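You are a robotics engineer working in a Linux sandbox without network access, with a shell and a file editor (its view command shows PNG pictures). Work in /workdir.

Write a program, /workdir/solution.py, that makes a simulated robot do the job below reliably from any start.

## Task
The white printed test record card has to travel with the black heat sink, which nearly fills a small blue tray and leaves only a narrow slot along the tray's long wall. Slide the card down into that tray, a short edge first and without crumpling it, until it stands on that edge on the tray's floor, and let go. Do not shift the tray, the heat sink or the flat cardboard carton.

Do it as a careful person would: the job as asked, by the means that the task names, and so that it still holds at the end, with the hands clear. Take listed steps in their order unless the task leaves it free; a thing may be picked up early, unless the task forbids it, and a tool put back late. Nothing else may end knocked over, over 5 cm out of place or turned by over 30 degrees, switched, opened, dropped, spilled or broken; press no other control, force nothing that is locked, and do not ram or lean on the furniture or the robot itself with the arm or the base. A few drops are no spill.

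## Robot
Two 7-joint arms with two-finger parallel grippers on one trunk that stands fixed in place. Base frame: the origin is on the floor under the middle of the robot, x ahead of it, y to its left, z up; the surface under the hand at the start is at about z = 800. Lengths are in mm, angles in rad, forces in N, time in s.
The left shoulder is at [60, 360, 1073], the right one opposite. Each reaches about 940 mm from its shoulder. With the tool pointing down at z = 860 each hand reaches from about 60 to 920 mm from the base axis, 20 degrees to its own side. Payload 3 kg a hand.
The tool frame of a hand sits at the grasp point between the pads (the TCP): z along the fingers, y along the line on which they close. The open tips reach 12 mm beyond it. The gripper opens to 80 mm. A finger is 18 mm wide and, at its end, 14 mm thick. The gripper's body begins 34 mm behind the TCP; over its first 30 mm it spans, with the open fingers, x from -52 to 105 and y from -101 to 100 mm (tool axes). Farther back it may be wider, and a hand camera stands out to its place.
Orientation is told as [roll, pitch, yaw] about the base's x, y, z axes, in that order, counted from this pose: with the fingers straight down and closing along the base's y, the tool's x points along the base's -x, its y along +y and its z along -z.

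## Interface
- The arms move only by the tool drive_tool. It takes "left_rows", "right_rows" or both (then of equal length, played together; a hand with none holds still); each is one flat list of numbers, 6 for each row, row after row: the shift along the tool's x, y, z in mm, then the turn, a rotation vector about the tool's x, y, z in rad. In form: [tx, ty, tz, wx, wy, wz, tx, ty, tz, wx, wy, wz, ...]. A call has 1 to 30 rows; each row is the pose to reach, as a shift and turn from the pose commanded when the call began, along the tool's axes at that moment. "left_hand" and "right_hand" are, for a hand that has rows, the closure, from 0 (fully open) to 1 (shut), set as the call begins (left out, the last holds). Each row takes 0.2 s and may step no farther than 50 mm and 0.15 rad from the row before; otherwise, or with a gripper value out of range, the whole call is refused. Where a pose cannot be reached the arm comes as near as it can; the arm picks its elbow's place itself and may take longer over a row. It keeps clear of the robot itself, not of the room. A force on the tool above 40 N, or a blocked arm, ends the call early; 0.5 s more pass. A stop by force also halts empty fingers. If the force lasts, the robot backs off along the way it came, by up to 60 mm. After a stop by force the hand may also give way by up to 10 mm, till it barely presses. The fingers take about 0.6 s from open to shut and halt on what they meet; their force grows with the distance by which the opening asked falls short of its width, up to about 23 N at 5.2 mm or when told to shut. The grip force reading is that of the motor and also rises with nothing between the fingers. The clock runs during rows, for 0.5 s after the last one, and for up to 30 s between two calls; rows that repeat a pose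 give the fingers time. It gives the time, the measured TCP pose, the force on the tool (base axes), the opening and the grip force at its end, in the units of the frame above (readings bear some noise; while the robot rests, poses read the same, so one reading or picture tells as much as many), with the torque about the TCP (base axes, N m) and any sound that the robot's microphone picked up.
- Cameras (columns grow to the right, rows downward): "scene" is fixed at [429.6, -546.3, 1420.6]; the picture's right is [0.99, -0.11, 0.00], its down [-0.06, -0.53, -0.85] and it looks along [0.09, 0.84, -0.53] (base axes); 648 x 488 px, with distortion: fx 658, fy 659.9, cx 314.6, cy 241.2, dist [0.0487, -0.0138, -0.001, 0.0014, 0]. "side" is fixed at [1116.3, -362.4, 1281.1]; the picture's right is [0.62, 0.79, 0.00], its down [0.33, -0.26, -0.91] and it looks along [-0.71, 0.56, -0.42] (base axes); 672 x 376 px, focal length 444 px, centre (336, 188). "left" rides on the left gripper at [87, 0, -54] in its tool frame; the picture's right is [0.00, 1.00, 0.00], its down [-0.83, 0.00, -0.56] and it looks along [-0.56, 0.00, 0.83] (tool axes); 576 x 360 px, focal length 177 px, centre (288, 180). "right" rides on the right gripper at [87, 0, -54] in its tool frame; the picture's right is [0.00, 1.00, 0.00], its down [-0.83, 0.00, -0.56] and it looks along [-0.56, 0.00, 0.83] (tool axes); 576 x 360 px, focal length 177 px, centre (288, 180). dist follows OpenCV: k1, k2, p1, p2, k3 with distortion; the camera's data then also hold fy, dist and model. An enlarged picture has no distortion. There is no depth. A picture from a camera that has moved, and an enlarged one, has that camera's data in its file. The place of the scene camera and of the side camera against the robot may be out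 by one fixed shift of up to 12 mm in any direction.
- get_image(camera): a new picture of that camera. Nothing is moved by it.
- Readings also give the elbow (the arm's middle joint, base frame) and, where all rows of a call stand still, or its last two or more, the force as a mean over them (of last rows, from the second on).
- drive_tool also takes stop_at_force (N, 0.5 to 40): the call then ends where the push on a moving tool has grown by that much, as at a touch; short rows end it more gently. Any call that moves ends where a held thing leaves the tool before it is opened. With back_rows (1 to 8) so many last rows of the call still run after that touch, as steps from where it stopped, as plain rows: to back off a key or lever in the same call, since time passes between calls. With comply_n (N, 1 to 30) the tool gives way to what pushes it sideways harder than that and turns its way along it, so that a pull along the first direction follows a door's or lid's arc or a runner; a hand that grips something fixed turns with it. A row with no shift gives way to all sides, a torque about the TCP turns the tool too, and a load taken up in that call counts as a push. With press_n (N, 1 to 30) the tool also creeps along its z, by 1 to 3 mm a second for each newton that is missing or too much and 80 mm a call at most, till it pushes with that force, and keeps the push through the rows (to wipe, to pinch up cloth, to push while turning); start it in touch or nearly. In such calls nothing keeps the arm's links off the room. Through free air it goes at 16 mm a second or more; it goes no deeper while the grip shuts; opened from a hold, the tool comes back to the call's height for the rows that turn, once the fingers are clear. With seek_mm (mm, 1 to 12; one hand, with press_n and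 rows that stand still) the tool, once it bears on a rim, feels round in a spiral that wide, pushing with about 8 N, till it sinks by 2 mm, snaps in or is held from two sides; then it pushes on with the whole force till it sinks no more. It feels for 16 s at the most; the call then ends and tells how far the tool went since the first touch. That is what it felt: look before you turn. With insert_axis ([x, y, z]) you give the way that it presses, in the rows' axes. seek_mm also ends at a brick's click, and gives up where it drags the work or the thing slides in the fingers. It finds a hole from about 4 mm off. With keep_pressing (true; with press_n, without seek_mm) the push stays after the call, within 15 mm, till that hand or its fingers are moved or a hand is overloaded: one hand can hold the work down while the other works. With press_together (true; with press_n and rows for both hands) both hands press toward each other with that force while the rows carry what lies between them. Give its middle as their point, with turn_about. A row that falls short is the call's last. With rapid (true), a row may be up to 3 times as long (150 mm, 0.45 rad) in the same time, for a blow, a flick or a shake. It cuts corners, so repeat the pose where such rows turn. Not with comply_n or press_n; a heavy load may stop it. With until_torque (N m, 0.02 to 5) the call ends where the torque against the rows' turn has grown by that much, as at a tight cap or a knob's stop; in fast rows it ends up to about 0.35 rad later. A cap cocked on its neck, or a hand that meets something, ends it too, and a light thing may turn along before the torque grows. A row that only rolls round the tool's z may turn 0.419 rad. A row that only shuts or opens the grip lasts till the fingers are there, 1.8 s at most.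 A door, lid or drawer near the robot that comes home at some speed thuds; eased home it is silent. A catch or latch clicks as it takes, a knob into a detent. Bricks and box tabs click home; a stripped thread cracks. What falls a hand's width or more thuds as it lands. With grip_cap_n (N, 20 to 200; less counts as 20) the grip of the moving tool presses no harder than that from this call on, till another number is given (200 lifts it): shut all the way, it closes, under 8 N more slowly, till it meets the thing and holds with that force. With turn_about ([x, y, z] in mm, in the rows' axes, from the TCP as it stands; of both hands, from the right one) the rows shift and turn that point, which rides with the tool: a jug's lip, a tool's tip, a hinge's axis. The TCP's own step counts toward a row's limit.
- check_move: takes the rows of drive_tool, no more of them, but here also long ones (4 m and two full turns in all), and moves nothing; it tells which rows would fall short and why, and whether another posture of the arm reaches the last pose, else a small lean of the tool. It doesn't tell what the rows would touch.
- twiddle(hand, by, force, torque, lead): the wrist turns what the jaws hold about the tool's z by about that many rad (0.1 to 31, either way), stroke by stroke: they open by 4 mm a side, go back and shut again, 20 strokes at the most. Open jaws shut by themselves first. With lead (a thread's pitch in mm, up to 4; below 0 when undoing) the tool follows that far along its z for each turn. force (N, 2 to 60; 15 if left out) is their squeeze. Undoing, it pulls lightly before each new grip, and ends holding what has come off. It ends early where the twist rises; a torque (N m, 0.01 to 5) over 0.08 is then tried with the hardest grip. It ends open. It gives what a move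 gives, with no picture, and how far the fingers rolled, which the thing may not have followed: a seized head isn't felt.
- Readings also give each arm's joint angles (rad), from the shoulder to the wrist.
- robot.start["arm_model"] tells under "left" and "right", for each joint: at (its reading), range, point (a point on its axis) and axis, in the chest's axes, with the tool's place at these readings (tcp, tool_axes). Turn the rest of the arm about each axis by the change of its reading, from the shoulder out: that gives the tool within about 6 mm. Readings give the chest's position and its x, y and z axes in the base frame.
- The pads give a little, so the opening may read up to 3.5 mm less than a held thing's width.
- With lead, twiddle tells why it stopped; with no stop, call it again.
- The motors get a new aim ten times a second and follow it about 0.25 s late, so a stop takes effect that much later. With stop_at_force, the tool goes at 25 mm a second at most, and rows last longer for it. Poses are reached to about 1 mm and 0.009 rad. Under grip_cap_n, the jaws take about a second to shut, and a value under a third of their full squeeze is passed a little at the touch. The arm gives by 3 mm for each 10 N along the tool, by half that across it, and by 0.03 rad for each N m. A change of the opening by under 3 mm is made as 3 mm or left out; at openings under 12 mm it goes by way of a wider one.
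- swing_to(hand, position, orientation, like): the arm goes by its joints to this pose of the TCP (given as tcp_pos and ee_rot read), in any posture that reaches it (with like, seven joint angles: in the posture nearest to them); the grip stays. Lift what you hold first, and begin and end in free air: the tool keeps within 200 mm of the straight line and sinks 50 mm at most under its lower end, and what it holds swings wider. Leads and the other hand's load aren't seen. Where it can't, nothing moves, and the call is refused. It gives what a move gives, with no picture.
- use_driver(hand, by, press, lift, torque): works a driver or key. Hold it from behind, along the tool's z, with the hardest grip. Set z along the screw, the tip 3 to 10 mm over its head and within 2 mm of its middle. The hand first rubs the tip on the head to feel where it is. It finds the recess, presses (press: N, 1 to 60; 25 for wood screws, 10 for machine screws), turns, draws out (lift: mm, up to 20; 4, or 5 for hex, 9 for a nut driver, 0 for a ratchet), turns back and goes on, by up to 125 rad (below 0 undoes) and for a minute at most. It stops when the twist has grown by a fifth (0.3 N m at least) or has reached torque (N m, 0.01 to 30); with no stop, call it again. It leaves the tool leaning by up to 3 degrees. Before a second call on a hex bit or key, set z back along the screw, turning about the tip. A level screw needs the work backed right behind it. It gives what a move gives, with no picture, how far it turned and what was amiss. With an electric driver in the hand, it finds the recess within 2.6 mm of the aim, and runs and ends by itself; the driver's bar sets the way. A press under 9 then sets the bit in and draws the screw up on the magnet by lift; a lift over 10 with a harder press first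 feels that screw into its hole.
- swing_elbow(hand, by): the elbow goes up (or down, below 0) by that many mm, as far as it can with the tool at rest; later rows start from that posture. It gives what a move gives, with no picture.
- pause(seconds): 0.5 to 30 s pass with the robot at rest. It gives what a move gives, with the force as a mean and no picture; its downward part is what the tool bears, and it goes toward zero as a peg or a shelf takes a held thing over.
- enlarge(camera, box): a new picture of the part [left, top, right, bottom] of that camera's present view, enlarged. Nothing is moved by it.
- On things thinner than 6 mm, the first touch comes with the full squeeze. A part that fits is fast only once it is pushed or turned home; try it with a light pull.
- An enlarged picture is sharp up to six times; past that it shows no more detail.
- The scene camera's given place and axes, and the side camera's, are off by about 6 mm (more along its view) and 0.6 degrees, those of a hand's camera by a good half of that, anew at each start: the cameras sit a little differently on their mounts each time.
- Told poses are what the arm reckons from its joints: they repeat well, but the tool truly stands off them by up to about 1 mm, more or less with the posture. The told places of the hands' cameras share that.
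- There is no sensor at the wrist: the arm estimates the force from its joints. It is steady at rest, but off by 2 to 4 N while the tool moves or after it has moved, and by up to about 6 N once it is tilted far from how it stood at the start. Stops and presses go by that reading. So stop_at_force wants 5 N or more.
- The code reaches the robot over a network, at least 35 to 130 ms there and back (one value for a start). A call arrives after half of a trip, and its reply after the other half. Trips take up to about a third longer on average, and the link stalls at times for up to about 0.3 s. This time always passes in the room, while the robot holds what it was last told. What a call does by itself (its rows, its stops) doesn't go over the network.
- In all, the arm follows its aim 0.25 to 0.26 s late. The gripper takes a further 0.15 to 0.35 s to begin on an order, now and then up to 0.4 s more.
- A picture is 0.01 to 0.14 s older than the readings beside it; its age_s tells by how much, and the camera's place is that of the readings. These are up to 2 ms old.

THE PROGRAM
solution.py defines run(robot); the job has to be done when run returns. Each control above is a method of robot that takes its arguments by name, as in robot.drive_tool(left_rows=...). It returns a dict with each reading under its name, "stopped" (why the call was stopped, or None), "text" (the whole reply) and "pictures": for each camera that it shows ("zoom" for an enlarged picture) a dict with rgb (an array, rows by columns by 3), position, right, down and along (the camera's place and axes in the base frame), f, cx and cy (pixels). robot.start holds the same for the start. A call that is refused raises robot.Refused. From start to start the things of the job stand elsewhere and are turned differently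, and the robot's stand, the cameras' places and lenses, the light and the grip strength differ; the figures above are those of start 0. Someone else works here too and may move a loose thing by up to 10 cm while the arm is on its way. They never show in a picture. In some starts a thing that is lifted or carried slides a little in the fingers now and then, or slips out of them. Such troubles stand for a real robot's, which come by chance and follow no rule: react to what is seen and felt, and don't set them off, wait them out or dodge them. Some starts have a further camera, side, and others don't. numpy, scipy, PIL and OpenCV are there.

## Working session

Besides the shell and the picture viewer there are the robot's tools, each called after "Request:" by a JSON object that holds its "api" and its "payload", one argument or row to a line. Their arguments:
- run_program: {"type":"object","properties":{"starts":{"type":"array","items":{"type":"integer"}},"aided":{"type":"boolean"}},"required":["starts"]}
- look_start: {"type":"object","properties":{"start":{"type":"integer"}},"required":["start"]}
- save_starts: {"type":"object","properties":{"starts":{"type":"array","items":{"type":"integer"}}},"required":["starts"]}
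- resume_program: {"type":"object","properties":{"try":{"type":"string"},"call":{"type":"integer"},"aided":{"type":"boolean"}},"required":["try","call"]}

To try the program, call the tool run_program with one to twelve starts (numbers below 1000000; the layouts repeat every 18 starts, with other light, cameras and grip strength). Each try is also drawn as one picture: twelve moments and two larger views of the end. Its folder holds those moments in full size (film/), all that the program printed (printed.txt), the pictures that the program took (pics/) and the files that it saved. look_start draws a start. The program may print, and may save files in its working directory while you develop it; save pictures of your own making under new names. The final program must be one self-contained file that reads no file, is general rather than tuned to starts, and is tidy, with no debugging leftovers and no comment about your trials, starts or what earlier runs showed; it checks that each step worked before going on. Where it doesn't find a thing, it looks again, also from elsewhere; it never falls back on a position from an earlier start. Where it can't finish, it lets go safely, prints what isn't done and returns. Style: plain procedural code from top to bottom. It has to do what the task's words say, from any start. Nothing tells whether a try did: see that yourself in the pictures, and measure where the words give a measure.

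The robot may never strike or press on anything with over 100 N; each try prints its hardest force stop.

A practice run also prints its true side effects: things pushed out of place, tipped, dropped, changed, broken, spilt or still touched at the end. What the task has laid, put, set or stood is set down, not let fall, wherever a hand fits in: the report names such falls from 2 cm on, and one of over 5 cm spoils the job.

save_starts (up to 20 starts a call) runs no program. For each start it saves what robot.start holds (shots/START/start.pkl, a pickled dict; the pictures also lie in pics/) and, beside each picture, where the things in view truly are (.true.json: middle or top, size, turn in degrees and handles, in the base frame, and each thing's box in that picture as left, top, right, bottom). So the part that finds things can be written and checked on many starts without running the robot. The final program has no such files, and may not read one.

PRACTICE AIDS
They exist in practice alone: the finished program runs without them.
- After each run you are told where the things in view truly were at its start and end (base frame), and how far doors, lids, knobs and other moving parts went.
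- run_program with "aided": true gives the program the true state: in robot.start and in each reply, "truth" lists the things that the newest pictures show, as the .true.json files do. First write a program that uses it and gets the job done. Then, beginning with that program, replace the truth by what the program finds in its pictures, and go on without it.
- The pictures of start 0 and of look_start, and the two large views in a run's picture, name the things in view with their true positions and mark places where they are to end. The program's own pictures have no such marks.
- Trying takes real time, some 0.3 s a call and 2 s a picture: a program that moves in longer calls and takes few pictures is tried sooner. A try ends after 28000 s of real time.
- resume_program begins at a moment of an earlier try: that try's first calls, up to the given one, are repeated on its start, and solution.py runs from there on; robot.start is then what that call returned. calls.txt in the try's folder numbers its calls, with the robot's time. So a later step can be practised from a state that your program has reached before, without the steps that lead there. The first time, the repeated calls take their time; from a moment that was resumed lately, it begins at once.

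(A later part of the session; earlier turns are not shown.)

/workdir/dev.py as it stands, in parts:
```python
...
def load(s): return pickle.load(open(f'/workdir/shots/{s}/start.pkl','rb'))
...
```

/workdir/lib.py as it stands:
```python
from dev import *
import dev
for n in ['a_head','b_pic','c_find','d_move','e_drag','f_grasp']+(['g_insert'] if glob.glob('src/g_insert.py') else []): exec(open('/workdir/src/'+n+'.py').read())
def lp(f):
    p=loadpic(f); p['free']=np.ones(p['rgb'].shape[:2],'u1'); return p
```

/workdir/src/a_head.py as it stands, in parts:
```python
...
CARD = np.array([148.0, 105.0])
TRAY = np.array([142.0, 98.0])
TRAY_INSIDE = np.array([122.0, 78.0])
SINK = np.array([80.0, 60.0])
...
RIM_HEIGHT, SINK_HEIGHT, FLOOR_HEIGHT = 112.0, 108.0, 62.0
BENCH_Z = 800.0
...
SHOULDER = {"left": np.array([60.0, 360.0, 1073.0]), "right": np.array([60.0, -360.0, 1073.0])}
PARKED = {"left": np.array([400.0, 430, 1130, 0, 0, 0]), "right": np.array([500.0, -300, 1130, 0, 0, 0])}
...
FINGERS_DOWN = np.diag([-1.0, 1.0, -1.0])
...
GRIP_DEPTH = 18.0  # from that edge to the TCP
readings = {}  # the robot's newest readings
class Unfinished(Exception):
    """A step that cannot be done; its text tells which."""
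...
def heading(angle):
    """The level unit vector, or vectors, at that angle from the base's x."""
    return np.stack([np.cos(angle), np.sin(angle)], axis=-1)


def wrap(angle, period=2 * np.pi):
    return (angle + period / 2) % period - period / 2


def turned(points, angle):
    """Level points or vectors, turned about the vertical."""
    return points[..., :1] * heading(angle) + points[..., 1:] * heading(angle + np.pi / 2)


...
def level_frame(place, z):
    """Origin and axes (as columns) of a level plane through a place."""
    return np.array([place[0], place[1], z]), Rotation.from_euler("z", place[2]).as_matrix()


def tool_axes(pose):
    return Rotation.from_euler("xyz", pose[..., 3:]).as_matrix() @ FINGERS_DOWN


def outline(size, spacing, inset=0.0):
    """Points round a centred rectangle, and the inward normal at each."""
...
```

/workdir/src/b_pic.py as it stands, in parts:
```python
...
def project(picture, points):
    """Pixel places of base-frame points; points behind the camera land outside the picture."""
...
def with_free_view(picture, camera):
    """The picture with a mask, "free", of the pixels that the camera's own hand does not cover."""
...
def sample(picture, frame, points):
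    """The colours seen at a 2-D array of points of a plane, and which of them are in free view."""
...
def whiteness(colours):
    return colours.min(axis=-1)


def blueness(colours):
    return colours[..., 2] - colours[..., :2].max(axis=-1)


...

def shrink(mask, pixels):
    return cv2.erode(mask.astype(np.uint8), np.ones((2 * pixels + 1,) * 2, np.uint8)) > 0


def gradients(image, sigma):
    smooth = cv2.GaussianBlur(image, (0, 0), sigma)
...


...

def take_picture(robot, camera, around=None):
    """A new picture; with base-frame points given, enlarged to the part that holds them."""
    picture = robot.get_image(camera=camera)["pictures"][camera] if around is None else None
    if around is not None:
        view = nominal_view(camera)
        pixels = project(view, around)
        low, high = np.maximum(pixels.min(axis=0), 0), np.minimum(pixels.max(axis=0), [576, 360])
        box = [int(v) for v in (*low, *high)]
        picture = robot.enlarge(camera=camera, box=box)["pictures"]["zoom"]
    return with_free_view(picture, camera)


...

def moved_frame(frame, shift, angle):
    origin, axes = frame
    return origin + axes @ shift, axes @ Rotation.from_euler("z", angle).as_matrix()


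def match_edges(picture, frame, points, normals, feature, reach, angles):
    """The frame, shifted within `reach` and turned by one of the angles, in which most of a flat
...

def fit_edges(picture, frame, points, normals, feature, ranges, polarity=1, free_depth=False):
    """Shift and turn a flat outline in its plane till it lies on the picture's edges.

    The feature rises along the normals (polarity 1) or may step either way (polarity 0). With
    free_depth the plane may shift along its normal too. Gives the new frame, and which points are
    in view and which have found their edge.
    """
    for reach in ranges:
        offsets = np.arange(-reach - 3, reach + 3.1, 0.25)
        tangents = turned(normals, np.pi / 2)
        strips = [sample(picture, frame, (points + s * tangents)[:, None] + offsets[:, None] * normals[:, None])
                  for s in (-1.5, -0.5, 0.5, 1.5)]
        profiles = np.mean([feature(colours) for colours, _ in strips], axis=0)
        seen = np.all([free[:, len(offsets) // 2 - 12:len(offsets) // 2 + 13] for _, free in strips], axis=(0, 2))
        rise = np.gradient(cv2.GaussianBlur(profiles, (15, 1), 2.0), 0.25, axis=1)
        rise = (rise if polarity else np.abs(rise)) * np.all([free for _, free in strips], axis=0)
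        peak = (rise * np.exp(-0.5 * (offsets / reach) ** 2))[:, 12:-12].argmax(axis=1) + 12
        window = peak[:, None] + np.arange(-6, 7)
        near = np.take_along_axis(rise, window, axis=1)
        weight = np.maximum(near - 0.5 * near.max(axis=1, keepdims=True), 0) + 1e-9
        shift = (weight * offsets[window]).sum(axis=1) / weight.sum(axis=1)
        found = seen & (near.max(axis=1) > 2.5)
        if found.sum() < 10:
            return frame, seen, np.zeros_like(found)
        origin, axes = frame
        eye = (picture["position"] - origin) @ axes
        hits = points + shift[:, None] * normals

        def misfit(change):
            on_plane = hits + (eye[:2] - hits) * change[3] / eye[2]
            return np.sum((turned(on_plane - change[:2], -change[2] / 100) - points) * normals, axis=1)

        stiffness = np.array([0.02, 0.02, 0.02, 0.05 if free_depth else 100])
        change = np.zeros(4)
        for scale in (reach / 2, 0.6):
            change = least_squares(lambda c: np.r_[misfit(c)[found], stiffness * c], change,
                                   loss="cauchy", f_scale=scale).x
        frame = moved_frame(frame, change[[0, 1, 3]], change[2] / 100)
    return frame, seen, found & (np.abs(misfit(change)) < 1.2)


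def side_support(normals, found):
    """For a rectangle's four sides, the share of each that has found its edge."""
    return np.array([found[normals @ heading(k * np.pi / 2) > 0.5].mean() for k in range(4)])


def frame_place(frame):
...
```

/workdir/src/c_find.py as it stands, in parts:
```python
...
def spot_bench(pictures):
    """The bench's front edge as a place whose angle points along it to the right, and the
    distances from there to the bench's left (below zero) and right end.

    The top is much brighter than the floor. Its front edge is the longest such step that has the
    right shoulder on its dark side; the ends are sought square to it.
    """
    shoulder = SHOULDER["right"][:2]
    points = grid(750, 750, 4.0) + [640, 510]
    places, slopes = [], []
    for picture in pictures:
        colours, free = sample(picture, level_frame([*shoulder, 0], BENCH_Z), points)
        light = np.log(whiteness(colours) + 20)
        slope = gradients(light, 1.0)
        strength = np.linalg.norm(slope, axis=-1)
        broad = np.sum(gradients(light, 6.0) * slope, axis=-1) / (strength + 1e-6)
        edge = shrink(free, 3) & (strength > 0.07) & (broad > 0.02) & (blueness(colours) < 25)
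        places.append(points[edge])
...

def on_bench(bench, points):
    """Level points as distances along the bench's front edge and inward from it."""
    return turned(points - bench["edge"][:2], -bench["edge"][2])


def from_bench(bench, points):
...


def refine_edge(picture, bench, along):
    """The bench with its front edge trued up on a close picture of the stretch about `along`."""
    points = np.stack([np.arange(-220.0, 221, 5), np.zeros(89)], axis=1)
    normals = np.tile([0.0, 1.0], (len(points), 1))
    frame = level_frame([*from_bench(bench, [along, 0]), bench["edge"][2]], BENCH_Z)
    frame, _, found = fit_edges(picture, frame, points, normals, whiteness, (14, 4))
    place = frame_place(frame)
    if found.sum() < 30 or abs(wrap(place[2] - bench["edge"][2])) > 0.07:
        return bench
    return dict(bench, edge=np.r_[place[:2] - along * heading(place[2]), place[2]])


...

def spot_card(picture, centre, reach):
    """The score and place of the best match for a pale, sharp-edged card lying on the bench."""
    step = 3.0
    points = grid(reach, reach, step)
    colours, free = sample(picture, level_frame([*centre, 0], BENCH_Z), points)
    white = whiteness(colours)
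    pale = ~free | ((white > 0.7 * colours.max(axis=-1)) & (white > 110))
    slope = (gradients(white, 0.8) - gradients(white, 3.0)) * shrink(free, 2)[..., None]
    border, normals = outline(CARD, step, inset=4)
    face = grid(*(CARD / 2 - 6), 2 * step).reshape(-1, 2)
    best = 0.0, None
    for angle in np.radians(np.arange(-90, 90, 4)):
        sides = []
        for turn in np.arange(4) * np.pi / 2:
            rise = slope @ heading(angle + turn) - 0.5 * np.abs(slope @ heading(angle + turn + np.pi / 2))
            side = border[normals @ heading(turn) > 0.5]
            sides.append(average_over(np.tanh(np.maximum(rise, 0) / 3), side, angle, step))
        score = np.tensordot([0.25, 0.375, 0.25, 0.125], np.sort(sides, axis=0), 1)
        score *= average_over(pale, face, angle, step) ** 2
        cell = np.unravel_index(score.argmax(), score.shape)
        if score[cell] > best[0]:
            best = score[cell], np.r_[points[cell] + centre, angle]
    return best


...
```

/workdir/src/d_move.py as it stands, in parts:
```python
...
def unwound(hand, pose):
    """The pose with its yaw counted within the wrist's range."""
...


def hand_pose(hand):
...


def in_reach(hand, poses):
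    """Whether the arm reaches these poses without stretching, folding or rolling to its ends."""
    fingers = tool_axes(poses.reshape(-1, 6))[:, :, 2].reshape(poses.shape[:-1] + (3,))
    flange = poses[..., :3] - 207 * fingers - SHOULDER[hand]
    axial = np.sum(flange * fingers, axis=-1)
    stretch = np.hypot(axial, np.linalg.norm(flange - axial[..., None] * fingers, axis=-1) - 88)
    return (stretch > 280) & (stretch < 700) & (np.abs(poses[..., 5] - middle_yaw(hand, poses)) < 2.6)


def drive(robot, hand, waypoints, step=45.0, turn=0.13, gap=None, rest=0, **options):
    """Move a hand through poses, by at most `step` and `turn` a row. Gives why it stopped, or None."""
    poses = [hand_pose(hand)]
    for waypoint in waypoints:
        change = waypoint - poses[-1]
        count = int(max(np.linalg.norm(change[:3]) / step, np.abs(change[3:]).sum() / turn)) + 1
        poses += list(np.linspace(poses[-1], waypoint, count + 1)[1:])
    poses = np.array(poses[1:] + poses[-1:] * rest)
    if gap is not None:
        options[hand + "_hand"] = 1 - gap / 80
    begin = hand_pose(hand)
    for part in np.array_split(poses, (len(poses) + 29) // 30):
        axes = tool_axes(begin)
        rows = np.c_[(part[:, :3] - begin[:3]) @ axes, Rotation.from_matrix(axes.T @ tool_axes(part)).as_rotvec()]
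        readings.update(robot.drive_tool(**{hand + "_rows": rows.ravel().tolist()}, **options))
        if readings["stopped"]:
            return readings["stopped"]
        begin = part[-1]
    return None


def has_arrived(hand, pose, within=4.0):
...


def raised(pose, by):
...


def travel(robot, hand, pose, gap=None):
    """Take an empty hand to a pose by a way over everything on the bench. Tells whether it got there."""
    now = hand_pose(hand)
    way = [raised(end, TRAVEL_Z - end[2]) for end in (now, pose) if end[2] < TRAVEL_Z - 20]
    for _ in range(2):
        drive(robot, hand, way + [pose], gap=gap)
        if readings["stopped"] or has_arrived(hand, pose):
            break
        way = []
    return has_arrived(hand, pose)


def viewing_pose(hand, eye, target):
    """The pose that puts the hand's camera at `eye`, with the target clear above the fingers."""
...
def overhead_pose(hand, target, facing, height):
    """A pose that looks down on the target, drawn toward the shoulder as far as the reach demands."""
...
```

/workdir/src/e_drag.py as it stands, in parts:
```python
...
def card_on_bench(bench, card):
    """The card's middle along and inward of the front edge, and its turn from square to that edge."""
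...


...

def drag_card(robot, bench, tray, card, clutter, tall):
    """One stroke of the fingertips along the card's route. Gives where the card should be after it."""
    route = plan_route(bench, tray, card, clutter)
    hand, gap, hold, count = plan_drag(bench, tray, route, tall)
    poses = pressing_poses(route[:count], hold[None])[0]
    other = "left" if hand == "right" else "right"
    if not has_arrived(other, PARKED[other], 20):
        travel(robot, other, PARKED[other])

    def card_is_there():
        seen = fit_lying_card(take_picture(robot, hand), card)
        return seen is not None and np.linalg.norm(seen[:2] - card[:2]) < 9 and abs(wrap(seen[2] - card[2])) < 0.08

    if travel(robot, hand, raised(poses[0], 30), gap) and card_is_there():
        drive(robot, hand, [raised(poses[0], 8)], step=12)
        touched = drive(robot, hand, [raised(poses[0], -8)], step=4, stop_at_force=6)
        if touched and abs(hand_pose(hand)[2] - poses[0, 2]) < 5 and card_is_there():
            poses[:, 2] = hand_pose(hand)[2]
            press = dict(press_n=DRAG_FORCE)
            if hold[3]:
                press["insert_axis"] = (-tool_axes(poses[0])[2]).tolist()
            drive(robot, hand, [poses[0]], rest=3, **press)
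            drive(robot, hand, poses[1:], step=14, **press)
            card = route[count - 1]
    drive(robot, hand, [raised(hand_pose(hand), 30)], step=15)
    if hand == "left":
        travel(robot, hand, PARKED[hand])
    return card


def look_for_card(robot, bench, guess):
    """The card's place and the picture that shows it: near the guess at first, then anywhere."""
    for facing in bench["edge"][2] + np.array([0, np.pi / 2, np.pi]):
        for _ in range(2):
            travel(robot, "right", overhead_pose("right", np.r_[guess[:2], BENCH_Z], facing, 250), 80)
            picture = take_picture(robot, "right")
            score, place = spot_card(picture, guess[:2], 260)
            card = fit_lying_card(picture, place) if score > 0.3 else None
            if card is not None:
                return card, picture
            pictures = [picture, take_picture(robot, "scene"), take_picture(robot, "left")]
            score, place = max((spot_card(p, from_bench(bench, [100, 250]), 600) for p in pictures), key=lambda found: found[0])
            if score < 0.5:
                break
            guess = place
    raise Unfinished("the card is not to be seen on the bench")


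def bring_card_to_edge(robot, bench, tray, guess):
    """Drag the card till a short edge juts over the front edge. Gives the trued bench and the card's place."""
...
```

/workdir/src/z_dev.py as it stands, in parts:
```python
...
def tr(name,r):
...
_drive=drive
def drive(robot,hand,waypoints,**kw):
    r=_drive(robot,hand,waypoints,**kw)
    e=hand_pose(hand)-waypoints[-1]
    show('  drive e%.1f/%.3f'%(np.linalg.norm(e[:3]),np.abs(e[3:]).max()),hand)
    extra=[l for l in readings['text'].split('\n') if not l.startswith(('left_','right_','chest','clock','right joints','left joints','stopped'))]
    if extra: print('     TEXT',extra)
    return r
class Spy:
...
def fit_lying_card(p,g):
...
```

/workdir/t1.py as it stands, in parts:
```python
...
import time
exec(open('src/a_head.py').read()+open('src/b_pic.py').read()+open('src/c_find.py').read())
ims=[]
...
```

```bash
cd /workdir; python3 - <<'E'
import re
s=open('src/b_pic.py').read()
a=s.index('def take_picture'); b=s.index('def moved_frame')
s=s[:a]+'''def take_picture(robot, camera):
    return with_free_view(robot.get_image(camera=camera)["pictures"][camera], camera)


def close_up(robot, camera, view, points):
    """A new picture, enlarged to the part of the camera's unchanged view that holds these points."""
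    pixels = np.clip(project(view, points), 0, view["rgb"].shape[1::-1])
    box = [int(edge) for edge in (*pixels.min(axis=0), *pixels.max(axis=0))]
    if min(box[2] - box[0], box[3] - box[1]) < 20:
        return take_picture(robot, camera)
    return with_free_view(robot.enlarge(camera=camera, box=box)["pictures"]["zoom"], camera)


'''+s[b:]
s=s.replace('''def shrink(''','''def greyness(colours):
    return 2 * whiteness(colours) - colours[..., 2]


def shrink(''')
open('src/b_pic.py','w').write(s)

s=open('src/c_find.py').read()
a=s.index('    places, slopes = [], []'); b=s.index('def on_bench')
s=s[:a]+'''    steps = []
    for picture in pictures:
        colours, free = sample(picture, level_frame([*shoulder, 0], BENCH_Z), points)
        light = np.log(whiteness(colours) + 20)
        slope = gradients(light, 1.0)
        strength = np.linalg.norm(slope, axis=-1)
        broad = np.sum(gradients(light, 6.0) * slope, axis=-1) / (strength + 1e-6)
        edge = shrink(free, 3) & (strength > 0.07) & (broad > 0.02) & (blueness(colours) < 25)
        steps.append((points[edge], slope[edge]))

    def longest_edge(views, angle, low, high):
        """The weight and offset of the strongest straight edge that brightens toward the angle."""
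        places, slopes = (np.concatenate(part) for part in zip(*views))
        rise = slopes @ heading(angle)
        square = rise > 0.94 * np.linalg.norm(slopes, axis=1)
        offsets = np.arange(low, high, 2.0)
        votes = np.histogram(places[square] @ heading(angle), offsets, weights=rise[square])[0]
        votes = cv2.GaussianBlur(votes.astype(np.float32)[None], (0, 0), 1.5)[0]
        return votes.max(), offsets[votes.argmax()] + 1

    inward = max(np.radians(np.arange(-20, 100, 0.25)),
                 key=lambda angle: sum(longest_edge([view], angle, 300, 850)[0] for view in steps))
    front = longest_edge(steps, inward, 300, 850)
    left = longest_edge(steps, inward - np.pi / 2, -900, 0)
    right = longest_edge(steps, inward + np.pi / 2, -1000, -200)
    if front[0] < 5:
        return None
    return dict(edge=np.r_[shoulder + front[1] * heading(inward), inward - np.pi / 2],
                left=left[1] if left[0] > 2 else -900.0, right=-right[1] if right[0] > 2 else 1000.0)


'''+s[b:]
s=s.replace('''def spot_card(''','''def fit_tray(picture, guess):
    """The frame of the tray's rim as this picture has it, or None where it is not near the guess."""
    outer, inner = outline(TRAY, 3.0, inset=3), outline(TRAY_INSIDE, 3.0, inset=11)
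    points, normals = np.r_[outer[0], inner[0]], np.r_[outer[1], -inner[1]]
    frame = level_frame(guess, BENCH_Z + RIM_HEIGHT)
    frame = match_edges(picture, frame, points, normals, bright_blue, 25, np.radians(np.arange(-6, 7, 1.5)))
    frame, found = fit_edges(picture, frame, points, normals, bright_blue, (3, 2, 1.5), free_depth=True)
    support = side_support(normals, found)
    if support.min() < 0.15 or support.mean() < 0.45 or abs(frame[0][2] - BENCH_Z - RIM_HEIGHT) > 14:
        return None
    return frame


def fit_sink(picture, rim):
    """How far the heat sink's middle lies beside the middle of the tray's rim, or None."""
    points, normals = outline(SINK - 1, 3.0, inset=3)
    frame = moved_frame(rim, [0, 0, SINK_HEIGHT - RIM_HEIGHT], 0)
    frame = match_edges(picture, frame, points, normals, greyness, 12, [0.0])
    frame, found = fit_edges(picture, frame, points, normals, greyness, (3, 2))
    aside = (frame[0] - rim[0]) @ rim[1][:, 1]
    return aside if found.mean() > 0.4 and 2 < abs(aside) < 10.5 else None


def fit_upright_card(picture, guess, reach, swing, hidden=0.0):
    """The frame (x down its length) of an upright card as this picture has it, and the share of
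    its edges that is found. Its lowest `hidden` mm are inside the tray."""
    points, normals = outline(CARD, 3.0, inset=3)
    shown = points[:, 0] <= CARD[0] / 2 - hidden
    points, normals = points[shown], normals[shown]
    frame = match_edges(picture, guess, points, normals, whiteness, reach, np.arange(-swing, swing + 0.01, 0.025))
    frame, found = fit_edges(picture, frame, points, normals, whiteness, (3, 2, 1.5), free_depth=not hidden)
    ends, sides = (side_support(normals, found)[first::2] for first in (0, 1))
    return frame, found.mean() * (ends.max() > 0.25) * (sides.max() > 0.5)


def spot_card(''')
s=s.replace('frame, _, found =','frame, found =')
open('src/c_find.py','w').write(s)

s=open('src/b_pic.py').read()
s=s.replace('return frame, seen, np.zeros_like(found)','return frame, np.zeros_like(found)').replace('return frame, seen, found &','return frame, found &')
s=s.replace('''Gives the new frame, and which points are
    in view and which have found their edge.''','''Gives the new frame and which points have
    found their edge.''')
s=s.replace('''    return np.array([found[normals @ heading(k * np.pi / 2) > 0.5].mean() for k in range(4)])''','''    sides = [normals @ heading(k * np.pi / 2) > 0.5 for k in range(4)]
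    return np.array([found[side].sum() / max(side.sum(), 1) for side in sides])''')
s=s.replace("ranges, polarity=1, free_depth","ranges, free_depth").replace("rise = (rise if polarity else np.abs(rise)) * np.all(","rise *= np.all(")
s=s.replace('''    The feature rises along the normals (polarity 1) or may step either way (polarity 0). With
    free_depth the plane may shift along its normal too. Gives the new frame and which points have
    found their edge.''','''    The feature rises along the normals; `ranges` are the search widths of the passes. With
    free_depth the plane may shift along its normal too. Gives the new frame and which points have
    found their edge.''')
open('src/b_pic.py','w').write(s)

s=open('src/d_move.py').read()
s=s.replace('(stretch < 700)','(stretch < 703)')
s=s.replace('''def drive(robot''','''def in_steps(poses, step, turn):
    """The poses after the first, with enough between them that none is over `step` or `turn` from the last."""
    steps = []
    for a, b in zip(poses, poses[1:]):
        count = int(max(np.linalg.norm(b[:3] - a[:3]) / step, np.abs(b[3:] - a[3:]).sum() / turn)) + 1
        steps += list(np.linspace(a, b, count + 1)[1:])
    return steps


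def kept_in_reach(hand, waypoints):
    """A way through free air from where the hand is, drawn toward the shoulder where it would stretch the arm."""
    way = in_steps([hand_pose(hand)] + list(waypoints), 40, 0.12)
    for index, pose in enumerate(way[:-1]):
        back = SHOULDER[hand][:2] - pose[:2]
        options = pose + np.arange(0, 200, 5)[:, None] * np.r_[back / np.linalg.norm(back), 0, 0, 0, 0]
        way[index] = options[in_reach(hand, options).argmax()]
    return way


def drive(robot''')
a=s.index('    poses = [hand_pose(hand)]\n'); b=s.index('    if gap is not None')
s=s[:a]+'''    poses = in_steps([hand_pose(hand)] + list(waypoints), step, turn)
    poses = np.array(poses + poses[-1:] * rest)
'''+s[b:]
s=s.replace('drive(robot, hand, way + [pose], gap=gap)','drive(robot, hand, kept_in_reach(hand, way + [pose]), gap=gap)')
open('src/d_move.py','w').write(s)

s=open('src/e_drag.py').read()
s=s.replace('drive(robot, hand, poses[1:], step=14, **press)','drive(robot, hand, poses[1:], step=14, turn=0.07, **press)')
open('src/e_drag.py','w').write(s)
E
cat > src/e0_survey.py <<'E'
# ---------------------------------------------------------------- looking round

def best_spot(spot, pictures, centre, reach):
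    """The best place that `spot` finds in the pictures, or None; it stops at a clear match."""
    best = 0.5, None
    for picture in pictures:
        best = max(best, spot(picture, centre, reach), key=lambda match: match[0])
        if best[0] > 0.8:
            break
    return best[1]


def survey(robot):
    """The bench and the rough places of tray and card, from the first pictures or from new viewpoints."""
    pictures = {camera: with_free_view(picture, camera) for camera, picture in robot.start["pictures"].items()}
    ahead = np.array([700.0, 50.0])
    bench = tray = card = None
    for yaw in (0.0, 0.7, -0.7, None):
        in_order = [pictures[camera] for camera in ("left", "scene", "right", "side") if camera in pictures]
        bench = bench or spot_bench([pictures[hand] for hand in SHOULDER])
        tray = best_spot(spot_tray, in_order, ahead, 550) if tray is None else tray
        card = best_spot(spot_card, in_order, ahead, 550) if card is None else card
        if yaw is None or (bench and tray is not None and card is not None):
            break
        for hand, side in (("left", 250), ("right", -200)):
            travel(robot, hand, np.array([520, side, 1130, 0, -0.15, yaw]))
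        pictures = {camera: take_picture(robot, camera) for camera in pictures}
    if not bench or tray is None:
        raise Unfinished("the bench and the tray are not to be seen")
    return bench, tray, from_bench(bench, [250, 150]) if card is None else card[:2]


def rim_corners(tray, margin):
    corners = tray[:2] + turned(outline(TRAY + 2 * margin, 500)[0], tray[2])
    return np.c_[corners, np.full(len(corners), BENCH_Z + RIM_HEIGHT)]


def measure_tray(robot, bench, guess):
    """The tray's place, turned so that its y runs from the slot to the heat sink, and the y of
    the heat sink's face at the slot. The left hand looks from above."""
    for turn, height in ((0, 200), (0, 240), (-np.pi / 2, 220), (np.pi / 4, 260)):
        target = np.r_[guess[:2], BENCH_Z + RIM_HEIGHT]
        travel(robot, "left", overhead_pose("left", target, bench["edge"][2] + turn, height), 80)
        view = take_picture(robot, "left")
        place = best_spot(spot_tray, [view], guess[:2], 300)
        if place is None:
            continue
        guess = place
        picture = close_up(robot, "left", view, rim_corners(guess, 25))
        rim = fit_tray(picture, guess)
        aside = None if rim is None else fit_sink(picture, rim)
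        if aside is not None:
            return frame_place(rim) + [0, 0, np.pi * (aside < 0)], abs(aside) - SINK[1] / 2
    raise Unfinished("the slot beside the heat sink is not to be seen")


E
cat > src/f_grasp.py <<'E'
# ---------------------------------------------------------------- taking the card

def holding_pose(bench, card, rise=0.0, lift=0.0, ahead=0.0):
    """The right hand's pose on the card's jutting end, with the card risen by an angle about its
    far edge, and that edge lifted and moved inward."""
    inward = card[2] - card_on_bench(bench, card)[2]
    inward = card[2] + wrap(bench["edge"][2] + np.pi / 2 - inward)
    length = CARD[0] - GRIP_DEPTH
    position = card[:2] + (CARD[0] / 2 + ahead - length * np.cos(rise)) * heading(inward)
    return unwound("right", np.r_[position, BENCH_Z + lift + length * np.sin(rise), np.pi / 2 - rise, 0, inward - np.pi / 2])


def rising_way(bench, card):
    """The poses that stand the card up with its far edge low over the bench."""
    return [holding_pose(bench, card, rise, 25 + 15 * rise, 20 * rise) for rise in np.linspace(0, np.pi / 2, 15)]


def withdraw_from_edge(robot, bench, card):
    """Take the open, level right hand back from the bench's edge and turn it down again above it."""
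    way = [holding_pose(bench, card, 0, 0, -55), holding_pose(bench, card, 0, 130, -55), holding_pose(bench, card, 0.8, 120, -55)]
    drive(robot, "right", way, gap=40)


def take_card(robot, bench, card):
    """Pinch the jutting end of the card by its faces. Tells whether the fingers have shut there."""
    above, before, grip = (holding_pose(bench, card, 0, lift, ahead) for lift, ahead in ((90, -55), (0, -55), (0, 0)))
    drive(robot, "right", [holding_pose(bench, card, 0.8, 120, -55), raised(above, 40), above], gap=40)
    if not has_arrived("right", above):
        raise Unfinished("the right hand does not get level with the card")
    if lies_at(robot, "right", card):
        drive(robot, "right", [before], step=30)
        if has_arrived("right", before):
            drive(robot, "right", [grip], step=10, stop_at_force=9)
        if has_arrived("right", grip):
            drive(robot, "right", [grip], gap=0, rest=5)
            if readings["right_finger_gap"] < 3:
                return True
    withdraw_from_edge(robot, bench, card)
    return False


def carry(robot, waypoints):
    """Carry the card through free air. Tells whether it got there without a stop."""
    return not drive(robot, "right", kept_in_reach("right", waypoints), step=25)


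def lay_back(robot, bench, card):
    """Lay the held card on the bench as it was taken, and let go."""
    way = rising_way(bench, card)[::-1]
    now = hand_pose("right")
    height = max(now[2], BENCH_Z + RIM_HEIGHT + 35 + CARD[0] - GRIP_DEPTH) if now[3] < 0.3 else now[2]
    way = [pose for pose in way if pose[3] >= now[3] - 0.3]
    carry(robot, [raised(now, height - now[2]), raised(way[0], max(height - way[0][2], 0))] + way)
    drive(robot, "right", [holding_pose(bench, card, 0, 1)], step=5, stop_at_force=7)
    drive(robot, "right", [hand_pose("right")], gap=40, rest=5)
    withdraw_from_edge(robot, bench, card)


E
cat > src/g_insert.py <<'E'
# ---------------------------------------------------------------- standing the card in the slot

def watch_slot(robot, bench, tray):
    """Put the left hand's camera aslant behind the tray, where it sees the rim and the card's face. Gives its view."""
    target = np.r_[tray[:2] - 30 * heading(tray[2] + np.pi / 2), BENCH_Z + RIM_HEIGHT + 50]
    eye = target + np.r_[300 * heading(bench["edge"][2] + 0.75 * np.pi), 110]
    travel(robot, "left", viewing_pose("left", eye, target), 80)
    return take_picture(robot, "left")


def standing_frame(rim, aside, height, lean):
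    """The frame of a card whose foot is `aside` of the rim's middle and `height` over the tray's
    floor, and which leans toward the heat sink. Its y is the one that the right hand can give it."""
    origin, axes = rim
    down = -axes @ [0, np.sin(lean), np.cos(lean)]
    across = axes[:, 0] * np.sign(axes[:2, 0] @ heading(hand_pose("right")[5]))
    foot = origin + axes @ [0, aside, FLOOR_HEIGHT - RIM_HEIGHT + height]
    return foot - CARD[0] / 2 * down, np.stack([down, across, np.cross(down, across)], axis=1)


def held_frame(hold):
    """The card's frame, from its frame in the right tool's axes."""
    pose = hand_pose("right")
    return pose[:3] + tool_axes(pose) @ hold[0], tool_axes(pose) @ hold[1]


def pose_for(hold, frame):
    """The right hand's pose that gives the held card that frame."""
    axes = frame[1] @ hold[1].T
    return unwound("right", np.r_[frame[0] - axes @ hold[0], Rotation.from_matrix(axes @ FINGERS_DOWN).as_euler("xyz")])


def slot_picture(robot, view, tray, card_frame):
    """A close picture of the tray's rim and of the room that the card is expected in."""
    corners = card_frame[0] + outline(CARD + 50, 500)[0] @ card_frame[1][:, :2].T
    return close_up(robot, "left", view, np.r_[rim_corners(tray, 15), corners])


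def see_hold(picture, hold, reach, swing, hidden=0.0):
    """The card's frame in the right tool's axes as the picture has it, or None where it is not in the fingers."""
    frame, support = fit_upright_card(picture, held_frame(hold), reach, swing, hidden)
    pose = hand_pose("right")
    seen = (frame[0] - pose[:3]) @ tool_axes(pose), tool_axes(pose).T @ frame[1]
    return seen if support > 0.45 and abs(seen[0][1]) < 14 else None


def foot_error(frame, goal):
    """How far the corners of the card's lower edge are from where they should be."""
    corners = np.array([[1, -1, 0], [1, 1, 0]]) * np.r_[CARD / 2, 0]
    return np.linalg.norm(frame[0] - goal[0] + corners @ (frame[1] - goal[1]).T, axis=1).max()


def lower_into_slot(robot, view, tray, sink_face, hold):
    """Line the card up over the slot and lower it till its foot is at the tray's floor.

    Rim and card come from the same camera at rest, so that its errors cancel. Gives "down", or
    what is amiss: "tray" (not where it was), "lost" (the card) or "blocked".
    """
    depth = RIM_HEIGHT - FLOOR_HEIGHT
    entry = (sink_face - TRAY_INSIDE[1] / 2) / 2 - 1
    for _ in range(6):
        picture = slot_picture(robot, view, tray, held_frame(hold))
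        rim, hold = fit_tray(picture, tray), see_hold(picture, hold, 45, 0.6)
        if rim is None or hold is None:
            return "tray" if rim is None else "lost"
        goal = standing_frame(rim, entry, depth + 14, 0)
        if foot_error(held_frame(hold), goal) < 3:
            break
        pose = pose_for(hold, goal)
        if drive(robot, "right", [raised(pose, max(hand_pose("right")[2] - pose[2], 0)), pose], step=10, turn=0.06):
            return "blocked"
    else:
        return "blocked"
    for aside, height, lean in ((entry, 25, 0), (sink_face - 4.5, 7, 0.045), (sink_face - 4.5, 1.5, 0.045)):
        stopped = drive(robot, "right", [pose_for(hold, standing_frame(rim, aside, height, lean))], step=5, stop_at_force=6)
        picture = slot_picture(robot, view, tray, held_frame(hold))
        hold = see_hold(picture, hold, 20, 0.2, hidden=depth + 12 - height)
        if hold is None:
            return "lost"
        if foot_error(held_frame(hold), standing_frame(rim, sink_face - 4.5, 1.0, 0.045)) < 3:
            return "down"
        if stopped:
            break
    return "blocked"


def let_go(robot):
    pose = hand_pose("right")
    drive(robot, "right", [pose], gap=70, rest=6)
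    drive(robot, "right", [raised(pose, 70)], step=15)


def stands_in_slot(robot, view, tray, sink_face):
    """Whether the left camera sees the card stand on the tray's floor, leaning on either side of the slot."""
    picture = slot_picture(robot, view, tray, standing_frame(level_frame(tray, BENCH_Z + RIM_HEIGHT), sink_face, 0, 0))
    rim = fit_tray(picture, tray)
    if rim is None:
        return False
    wall, depth = -TRAY_INSIDE[1] / 2, RIM_HEIGHT - FLOOR_HEIGHT
    for aside in np.linspace(sink_face - 1, wall + 1, 8):
        for lean in (np.arctan2(sink_face - aside, SINK_HEIGHT - FLOOR_HEIGHT), np.arctan2(wall - aside, depth)):
            expected = standing_frame(rim, aside, 0, lean)
            frame, support = fit_upright_card(picture, expected, 10, 0.025, hidden=depth + 10)
            off = np.abs((frame[0] - expected[0]) @ expected[1])
            if support > 0.7 and off[0] < 4 and off[1] < 11:
                return True
    return False


def place_card(robot, bench, tray, sink_face, card):
    """Take the card from the bench's edge and stand it in the slot. Gives whether it stands there, and the tray's place."""
    view = watch_slot(robot, bench, tray)
    if not take_card(robot, bench, card):
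        return False, tray
    hold = np.array([0, 0, CARD[0] / 2 - GRIP_DEPTH]), np.array([[0.0, -1, 0], [0, 0, -1], [1, 0, 0]])
    way = rising_way(bench, card)
    outcome = "lost"
    try:
        drive(robot, "right", way[:1], step=10)
        if carry(robot, way[1:-1]):
            for _ in range(4):
                rim = level_frame(tray, BENCH_Z + RIM_HEIGHT)
                over = pose_for(hold, standing_frame(rim, sink_face - 9, RIM_HEIGHT - FLOOR_HEIGHT + 28, 0))
                now = hand_pose("right")
                if not carry(robot, [np.r_[now[:2], over[2], 0, now[4:]], over]):
                    outcome = "lost"
                    break
                outcome = lower_into_slot(robot, view, tray, sink_face, hold)
                if outcome != "blocked":
                    break
    finally:
        pass
    print("OUTCOME", outcome)
    if outcome == "down":
        let_go(robot)
    elif outcome == "lost":
        let_go(robot)
    else:
        lay_back(robot, bench, card)
    return stands_in_slot(robot, view, tray, sink_face), tray


E
cat > src/h_run.py <<'E'
def run(robot):
    readings.update(robot.start)
    try:
        bench, tray, guess = survey(robot)
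        for _ in range(4):
            tray, sink_face = measure_tray(robot, bench, tray)
            travel(robot, "left", PARKED["left"])
            bench, card = bring_card_to_edge(robot, bench, tray, guess)
            done, tray = place_card(robot, bench, tray, sink_face, card)
            if done:
                print("The card stands in the slot.")
                break
            guess = card[:2]
        else:
            print("Not done: the card does not stand in the slot.")
    except (Unfinished, robot.Refused) as trouble:
        print("Not done:", trouble)
    for hand in ("left", "right"):
        travel(robot, hand, PARKED[hand])


E
python3 - <<'E'
s=open('/workdir/src/e_drag.py').read()
a=s.index('    def card_is_there'); b=s.index('    if travel(robot, hand, raised(poses[0], 30)')
s=s[:a].rstrip('\n')+'\n'+s[b:]
s=s.replace('card_is_there()','lies_at(robot, hand, card)')
s=s.replace('''def drag_card(''','''def lies_at(robot, hand, card):
    """Whether that hand's camera sees the card still in its place."""
    seen = fit_lying_card(take_picture(robot, hand), card)
    return seen is not None and np.linalg.norm(seen[:2] - card[:2]) < 10 and abs(wrap(seen[2] - card[2])) < 0.08


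def drag_card(''')
s=s.replace('''            score, place = max((spot_card(p, from_bench(bench, [100, 250]), 600) for p in pictures), key=lambda found: found[0])
            if score < 0.5:
''','''            place = best_spot(spot_card, pictures, from_bench(bench, [100, 250]), 600)
            if place is None:
''')
open('/workdir/src/e_drag.py','w').write(s)
E
cat >> src/z_dev.py <<'E'
uvz=lambda p: '%.1f %.1f %.1f'%(p@U,p@V,p[2])
_ft=fit_tray
def fit_tray(p,g):
    f=_ft(p,g); print('    tray',None if f is None else uvz(f[0])+' yaw %.2f'%np.degrees(frame_place(f)[2])); return f
_fs=fit_sink
def fit_sink(p,g):
    f=_fs(p,g); print('    sink',f); return f
_fu=fit_upright_card
def fit_upright_card(p,g,reach,swing,hidden=0.0):
    f,s=_fu(p,g,reach,swing,hidden)
    if swing>0.03 or s>0.6: print('    upright',uvz(f[0]),'rot %.1f lean %.1f'%(np.degrees(f[1][:,0]@U),-np.degrees(np.arcsin(f[1][:,0]@V))),'support %.2f'%s)
    return f,s
_sb=spot_bench
def spot_bench(p):
    b=_sb(p); print('    bench',b and ('%.1f %.2f'%(b['edge'][:2]@V[:2],np.degrees(b['edge'][2])),b['left'],b['right'])); return b
_run=run
def run(robot):
    t=tr('small blue tray',robot.start)
    if t: print('true tray',uvz(np.array(t['centre'])))
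    _run(Spy(robot))
    print('\n'*1+'.'*10)
E
cat > build.sh <<'E'
#!/bin/bash
cd /workdir
F="src/a_head.py src/b_pic.py src/c_find.py src/d_move.py src/e0_survey.py src/e_drag.py src/f_grasp.py src/g_insert.py src/h_run.py"
if [ "$1" = dev ]; then cat $F src/z_dev.py > solution.py; else cat $F | python3 -c "import sys; print(sys.stdin.read().rstrip())" > solution.py; fi
python3 -m py_compile solution.py
E
chmod +x build.sh; ./build.sh dev
sed -i "s/for n in \[.*: exec/for n in ['a_head','b_pic','c_find','d_move','e0_survey','e_drag','f_grasp','g_insert']: exec/" lib.py
python3 - <<'E'
from lib import *
for f,t in [('runs/005_start0/pics/002_zoom.png',(483,200)),('runs/005_start16/pics/002_zoom.png',(686,121))]:
    p=lp(f); fr=fit_tray(p,np.r_[t,-np.pi/4]); print(fit_sink(p,fr))
for s in range(18):
    d=load(s); readings.update(d); P={k:with_free_view(p,k) for k,p in d['pictures'].items()}
    b=spot_bench([P['left'],P['right']]); print('%d: %.0f %.2f %.0f %.0f'%(s,b['edge'][:2]@V[:2],np.degrees(b['edge'][2]),b['left'],b['right']),end=' | ')
E
```

```text
7.424332704916044
7.435953060088288
0: 365 -44.50 -341 557 | 1: 357 -45.00 -355 553 | 2: 409 -45.00 -397 505 | 3: 317 -44.75 -345 557 | 4: 361 -44.75 -347 559 | 5: 355 -45.00 -345 539 | 6: 315 -45.25 -303 601 | 7: 363 -44.75 -385 509 | 8: 367 -44.75 -343 555 | 9: 367 -44.75 -349 557 | 10: 413 -44.75 -343 549 | 11: 361 -44.50 -395 501 | 12: 409 -45.00 -403 493 | 13: 361 -45.25 -351 543 | 14: 365 -44.75 -349 557 | 15: 367 -45.00 -347 545 | 16: 413 -44.75 -309 601 | 17: 363 -45.75 -311 583 | 
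```

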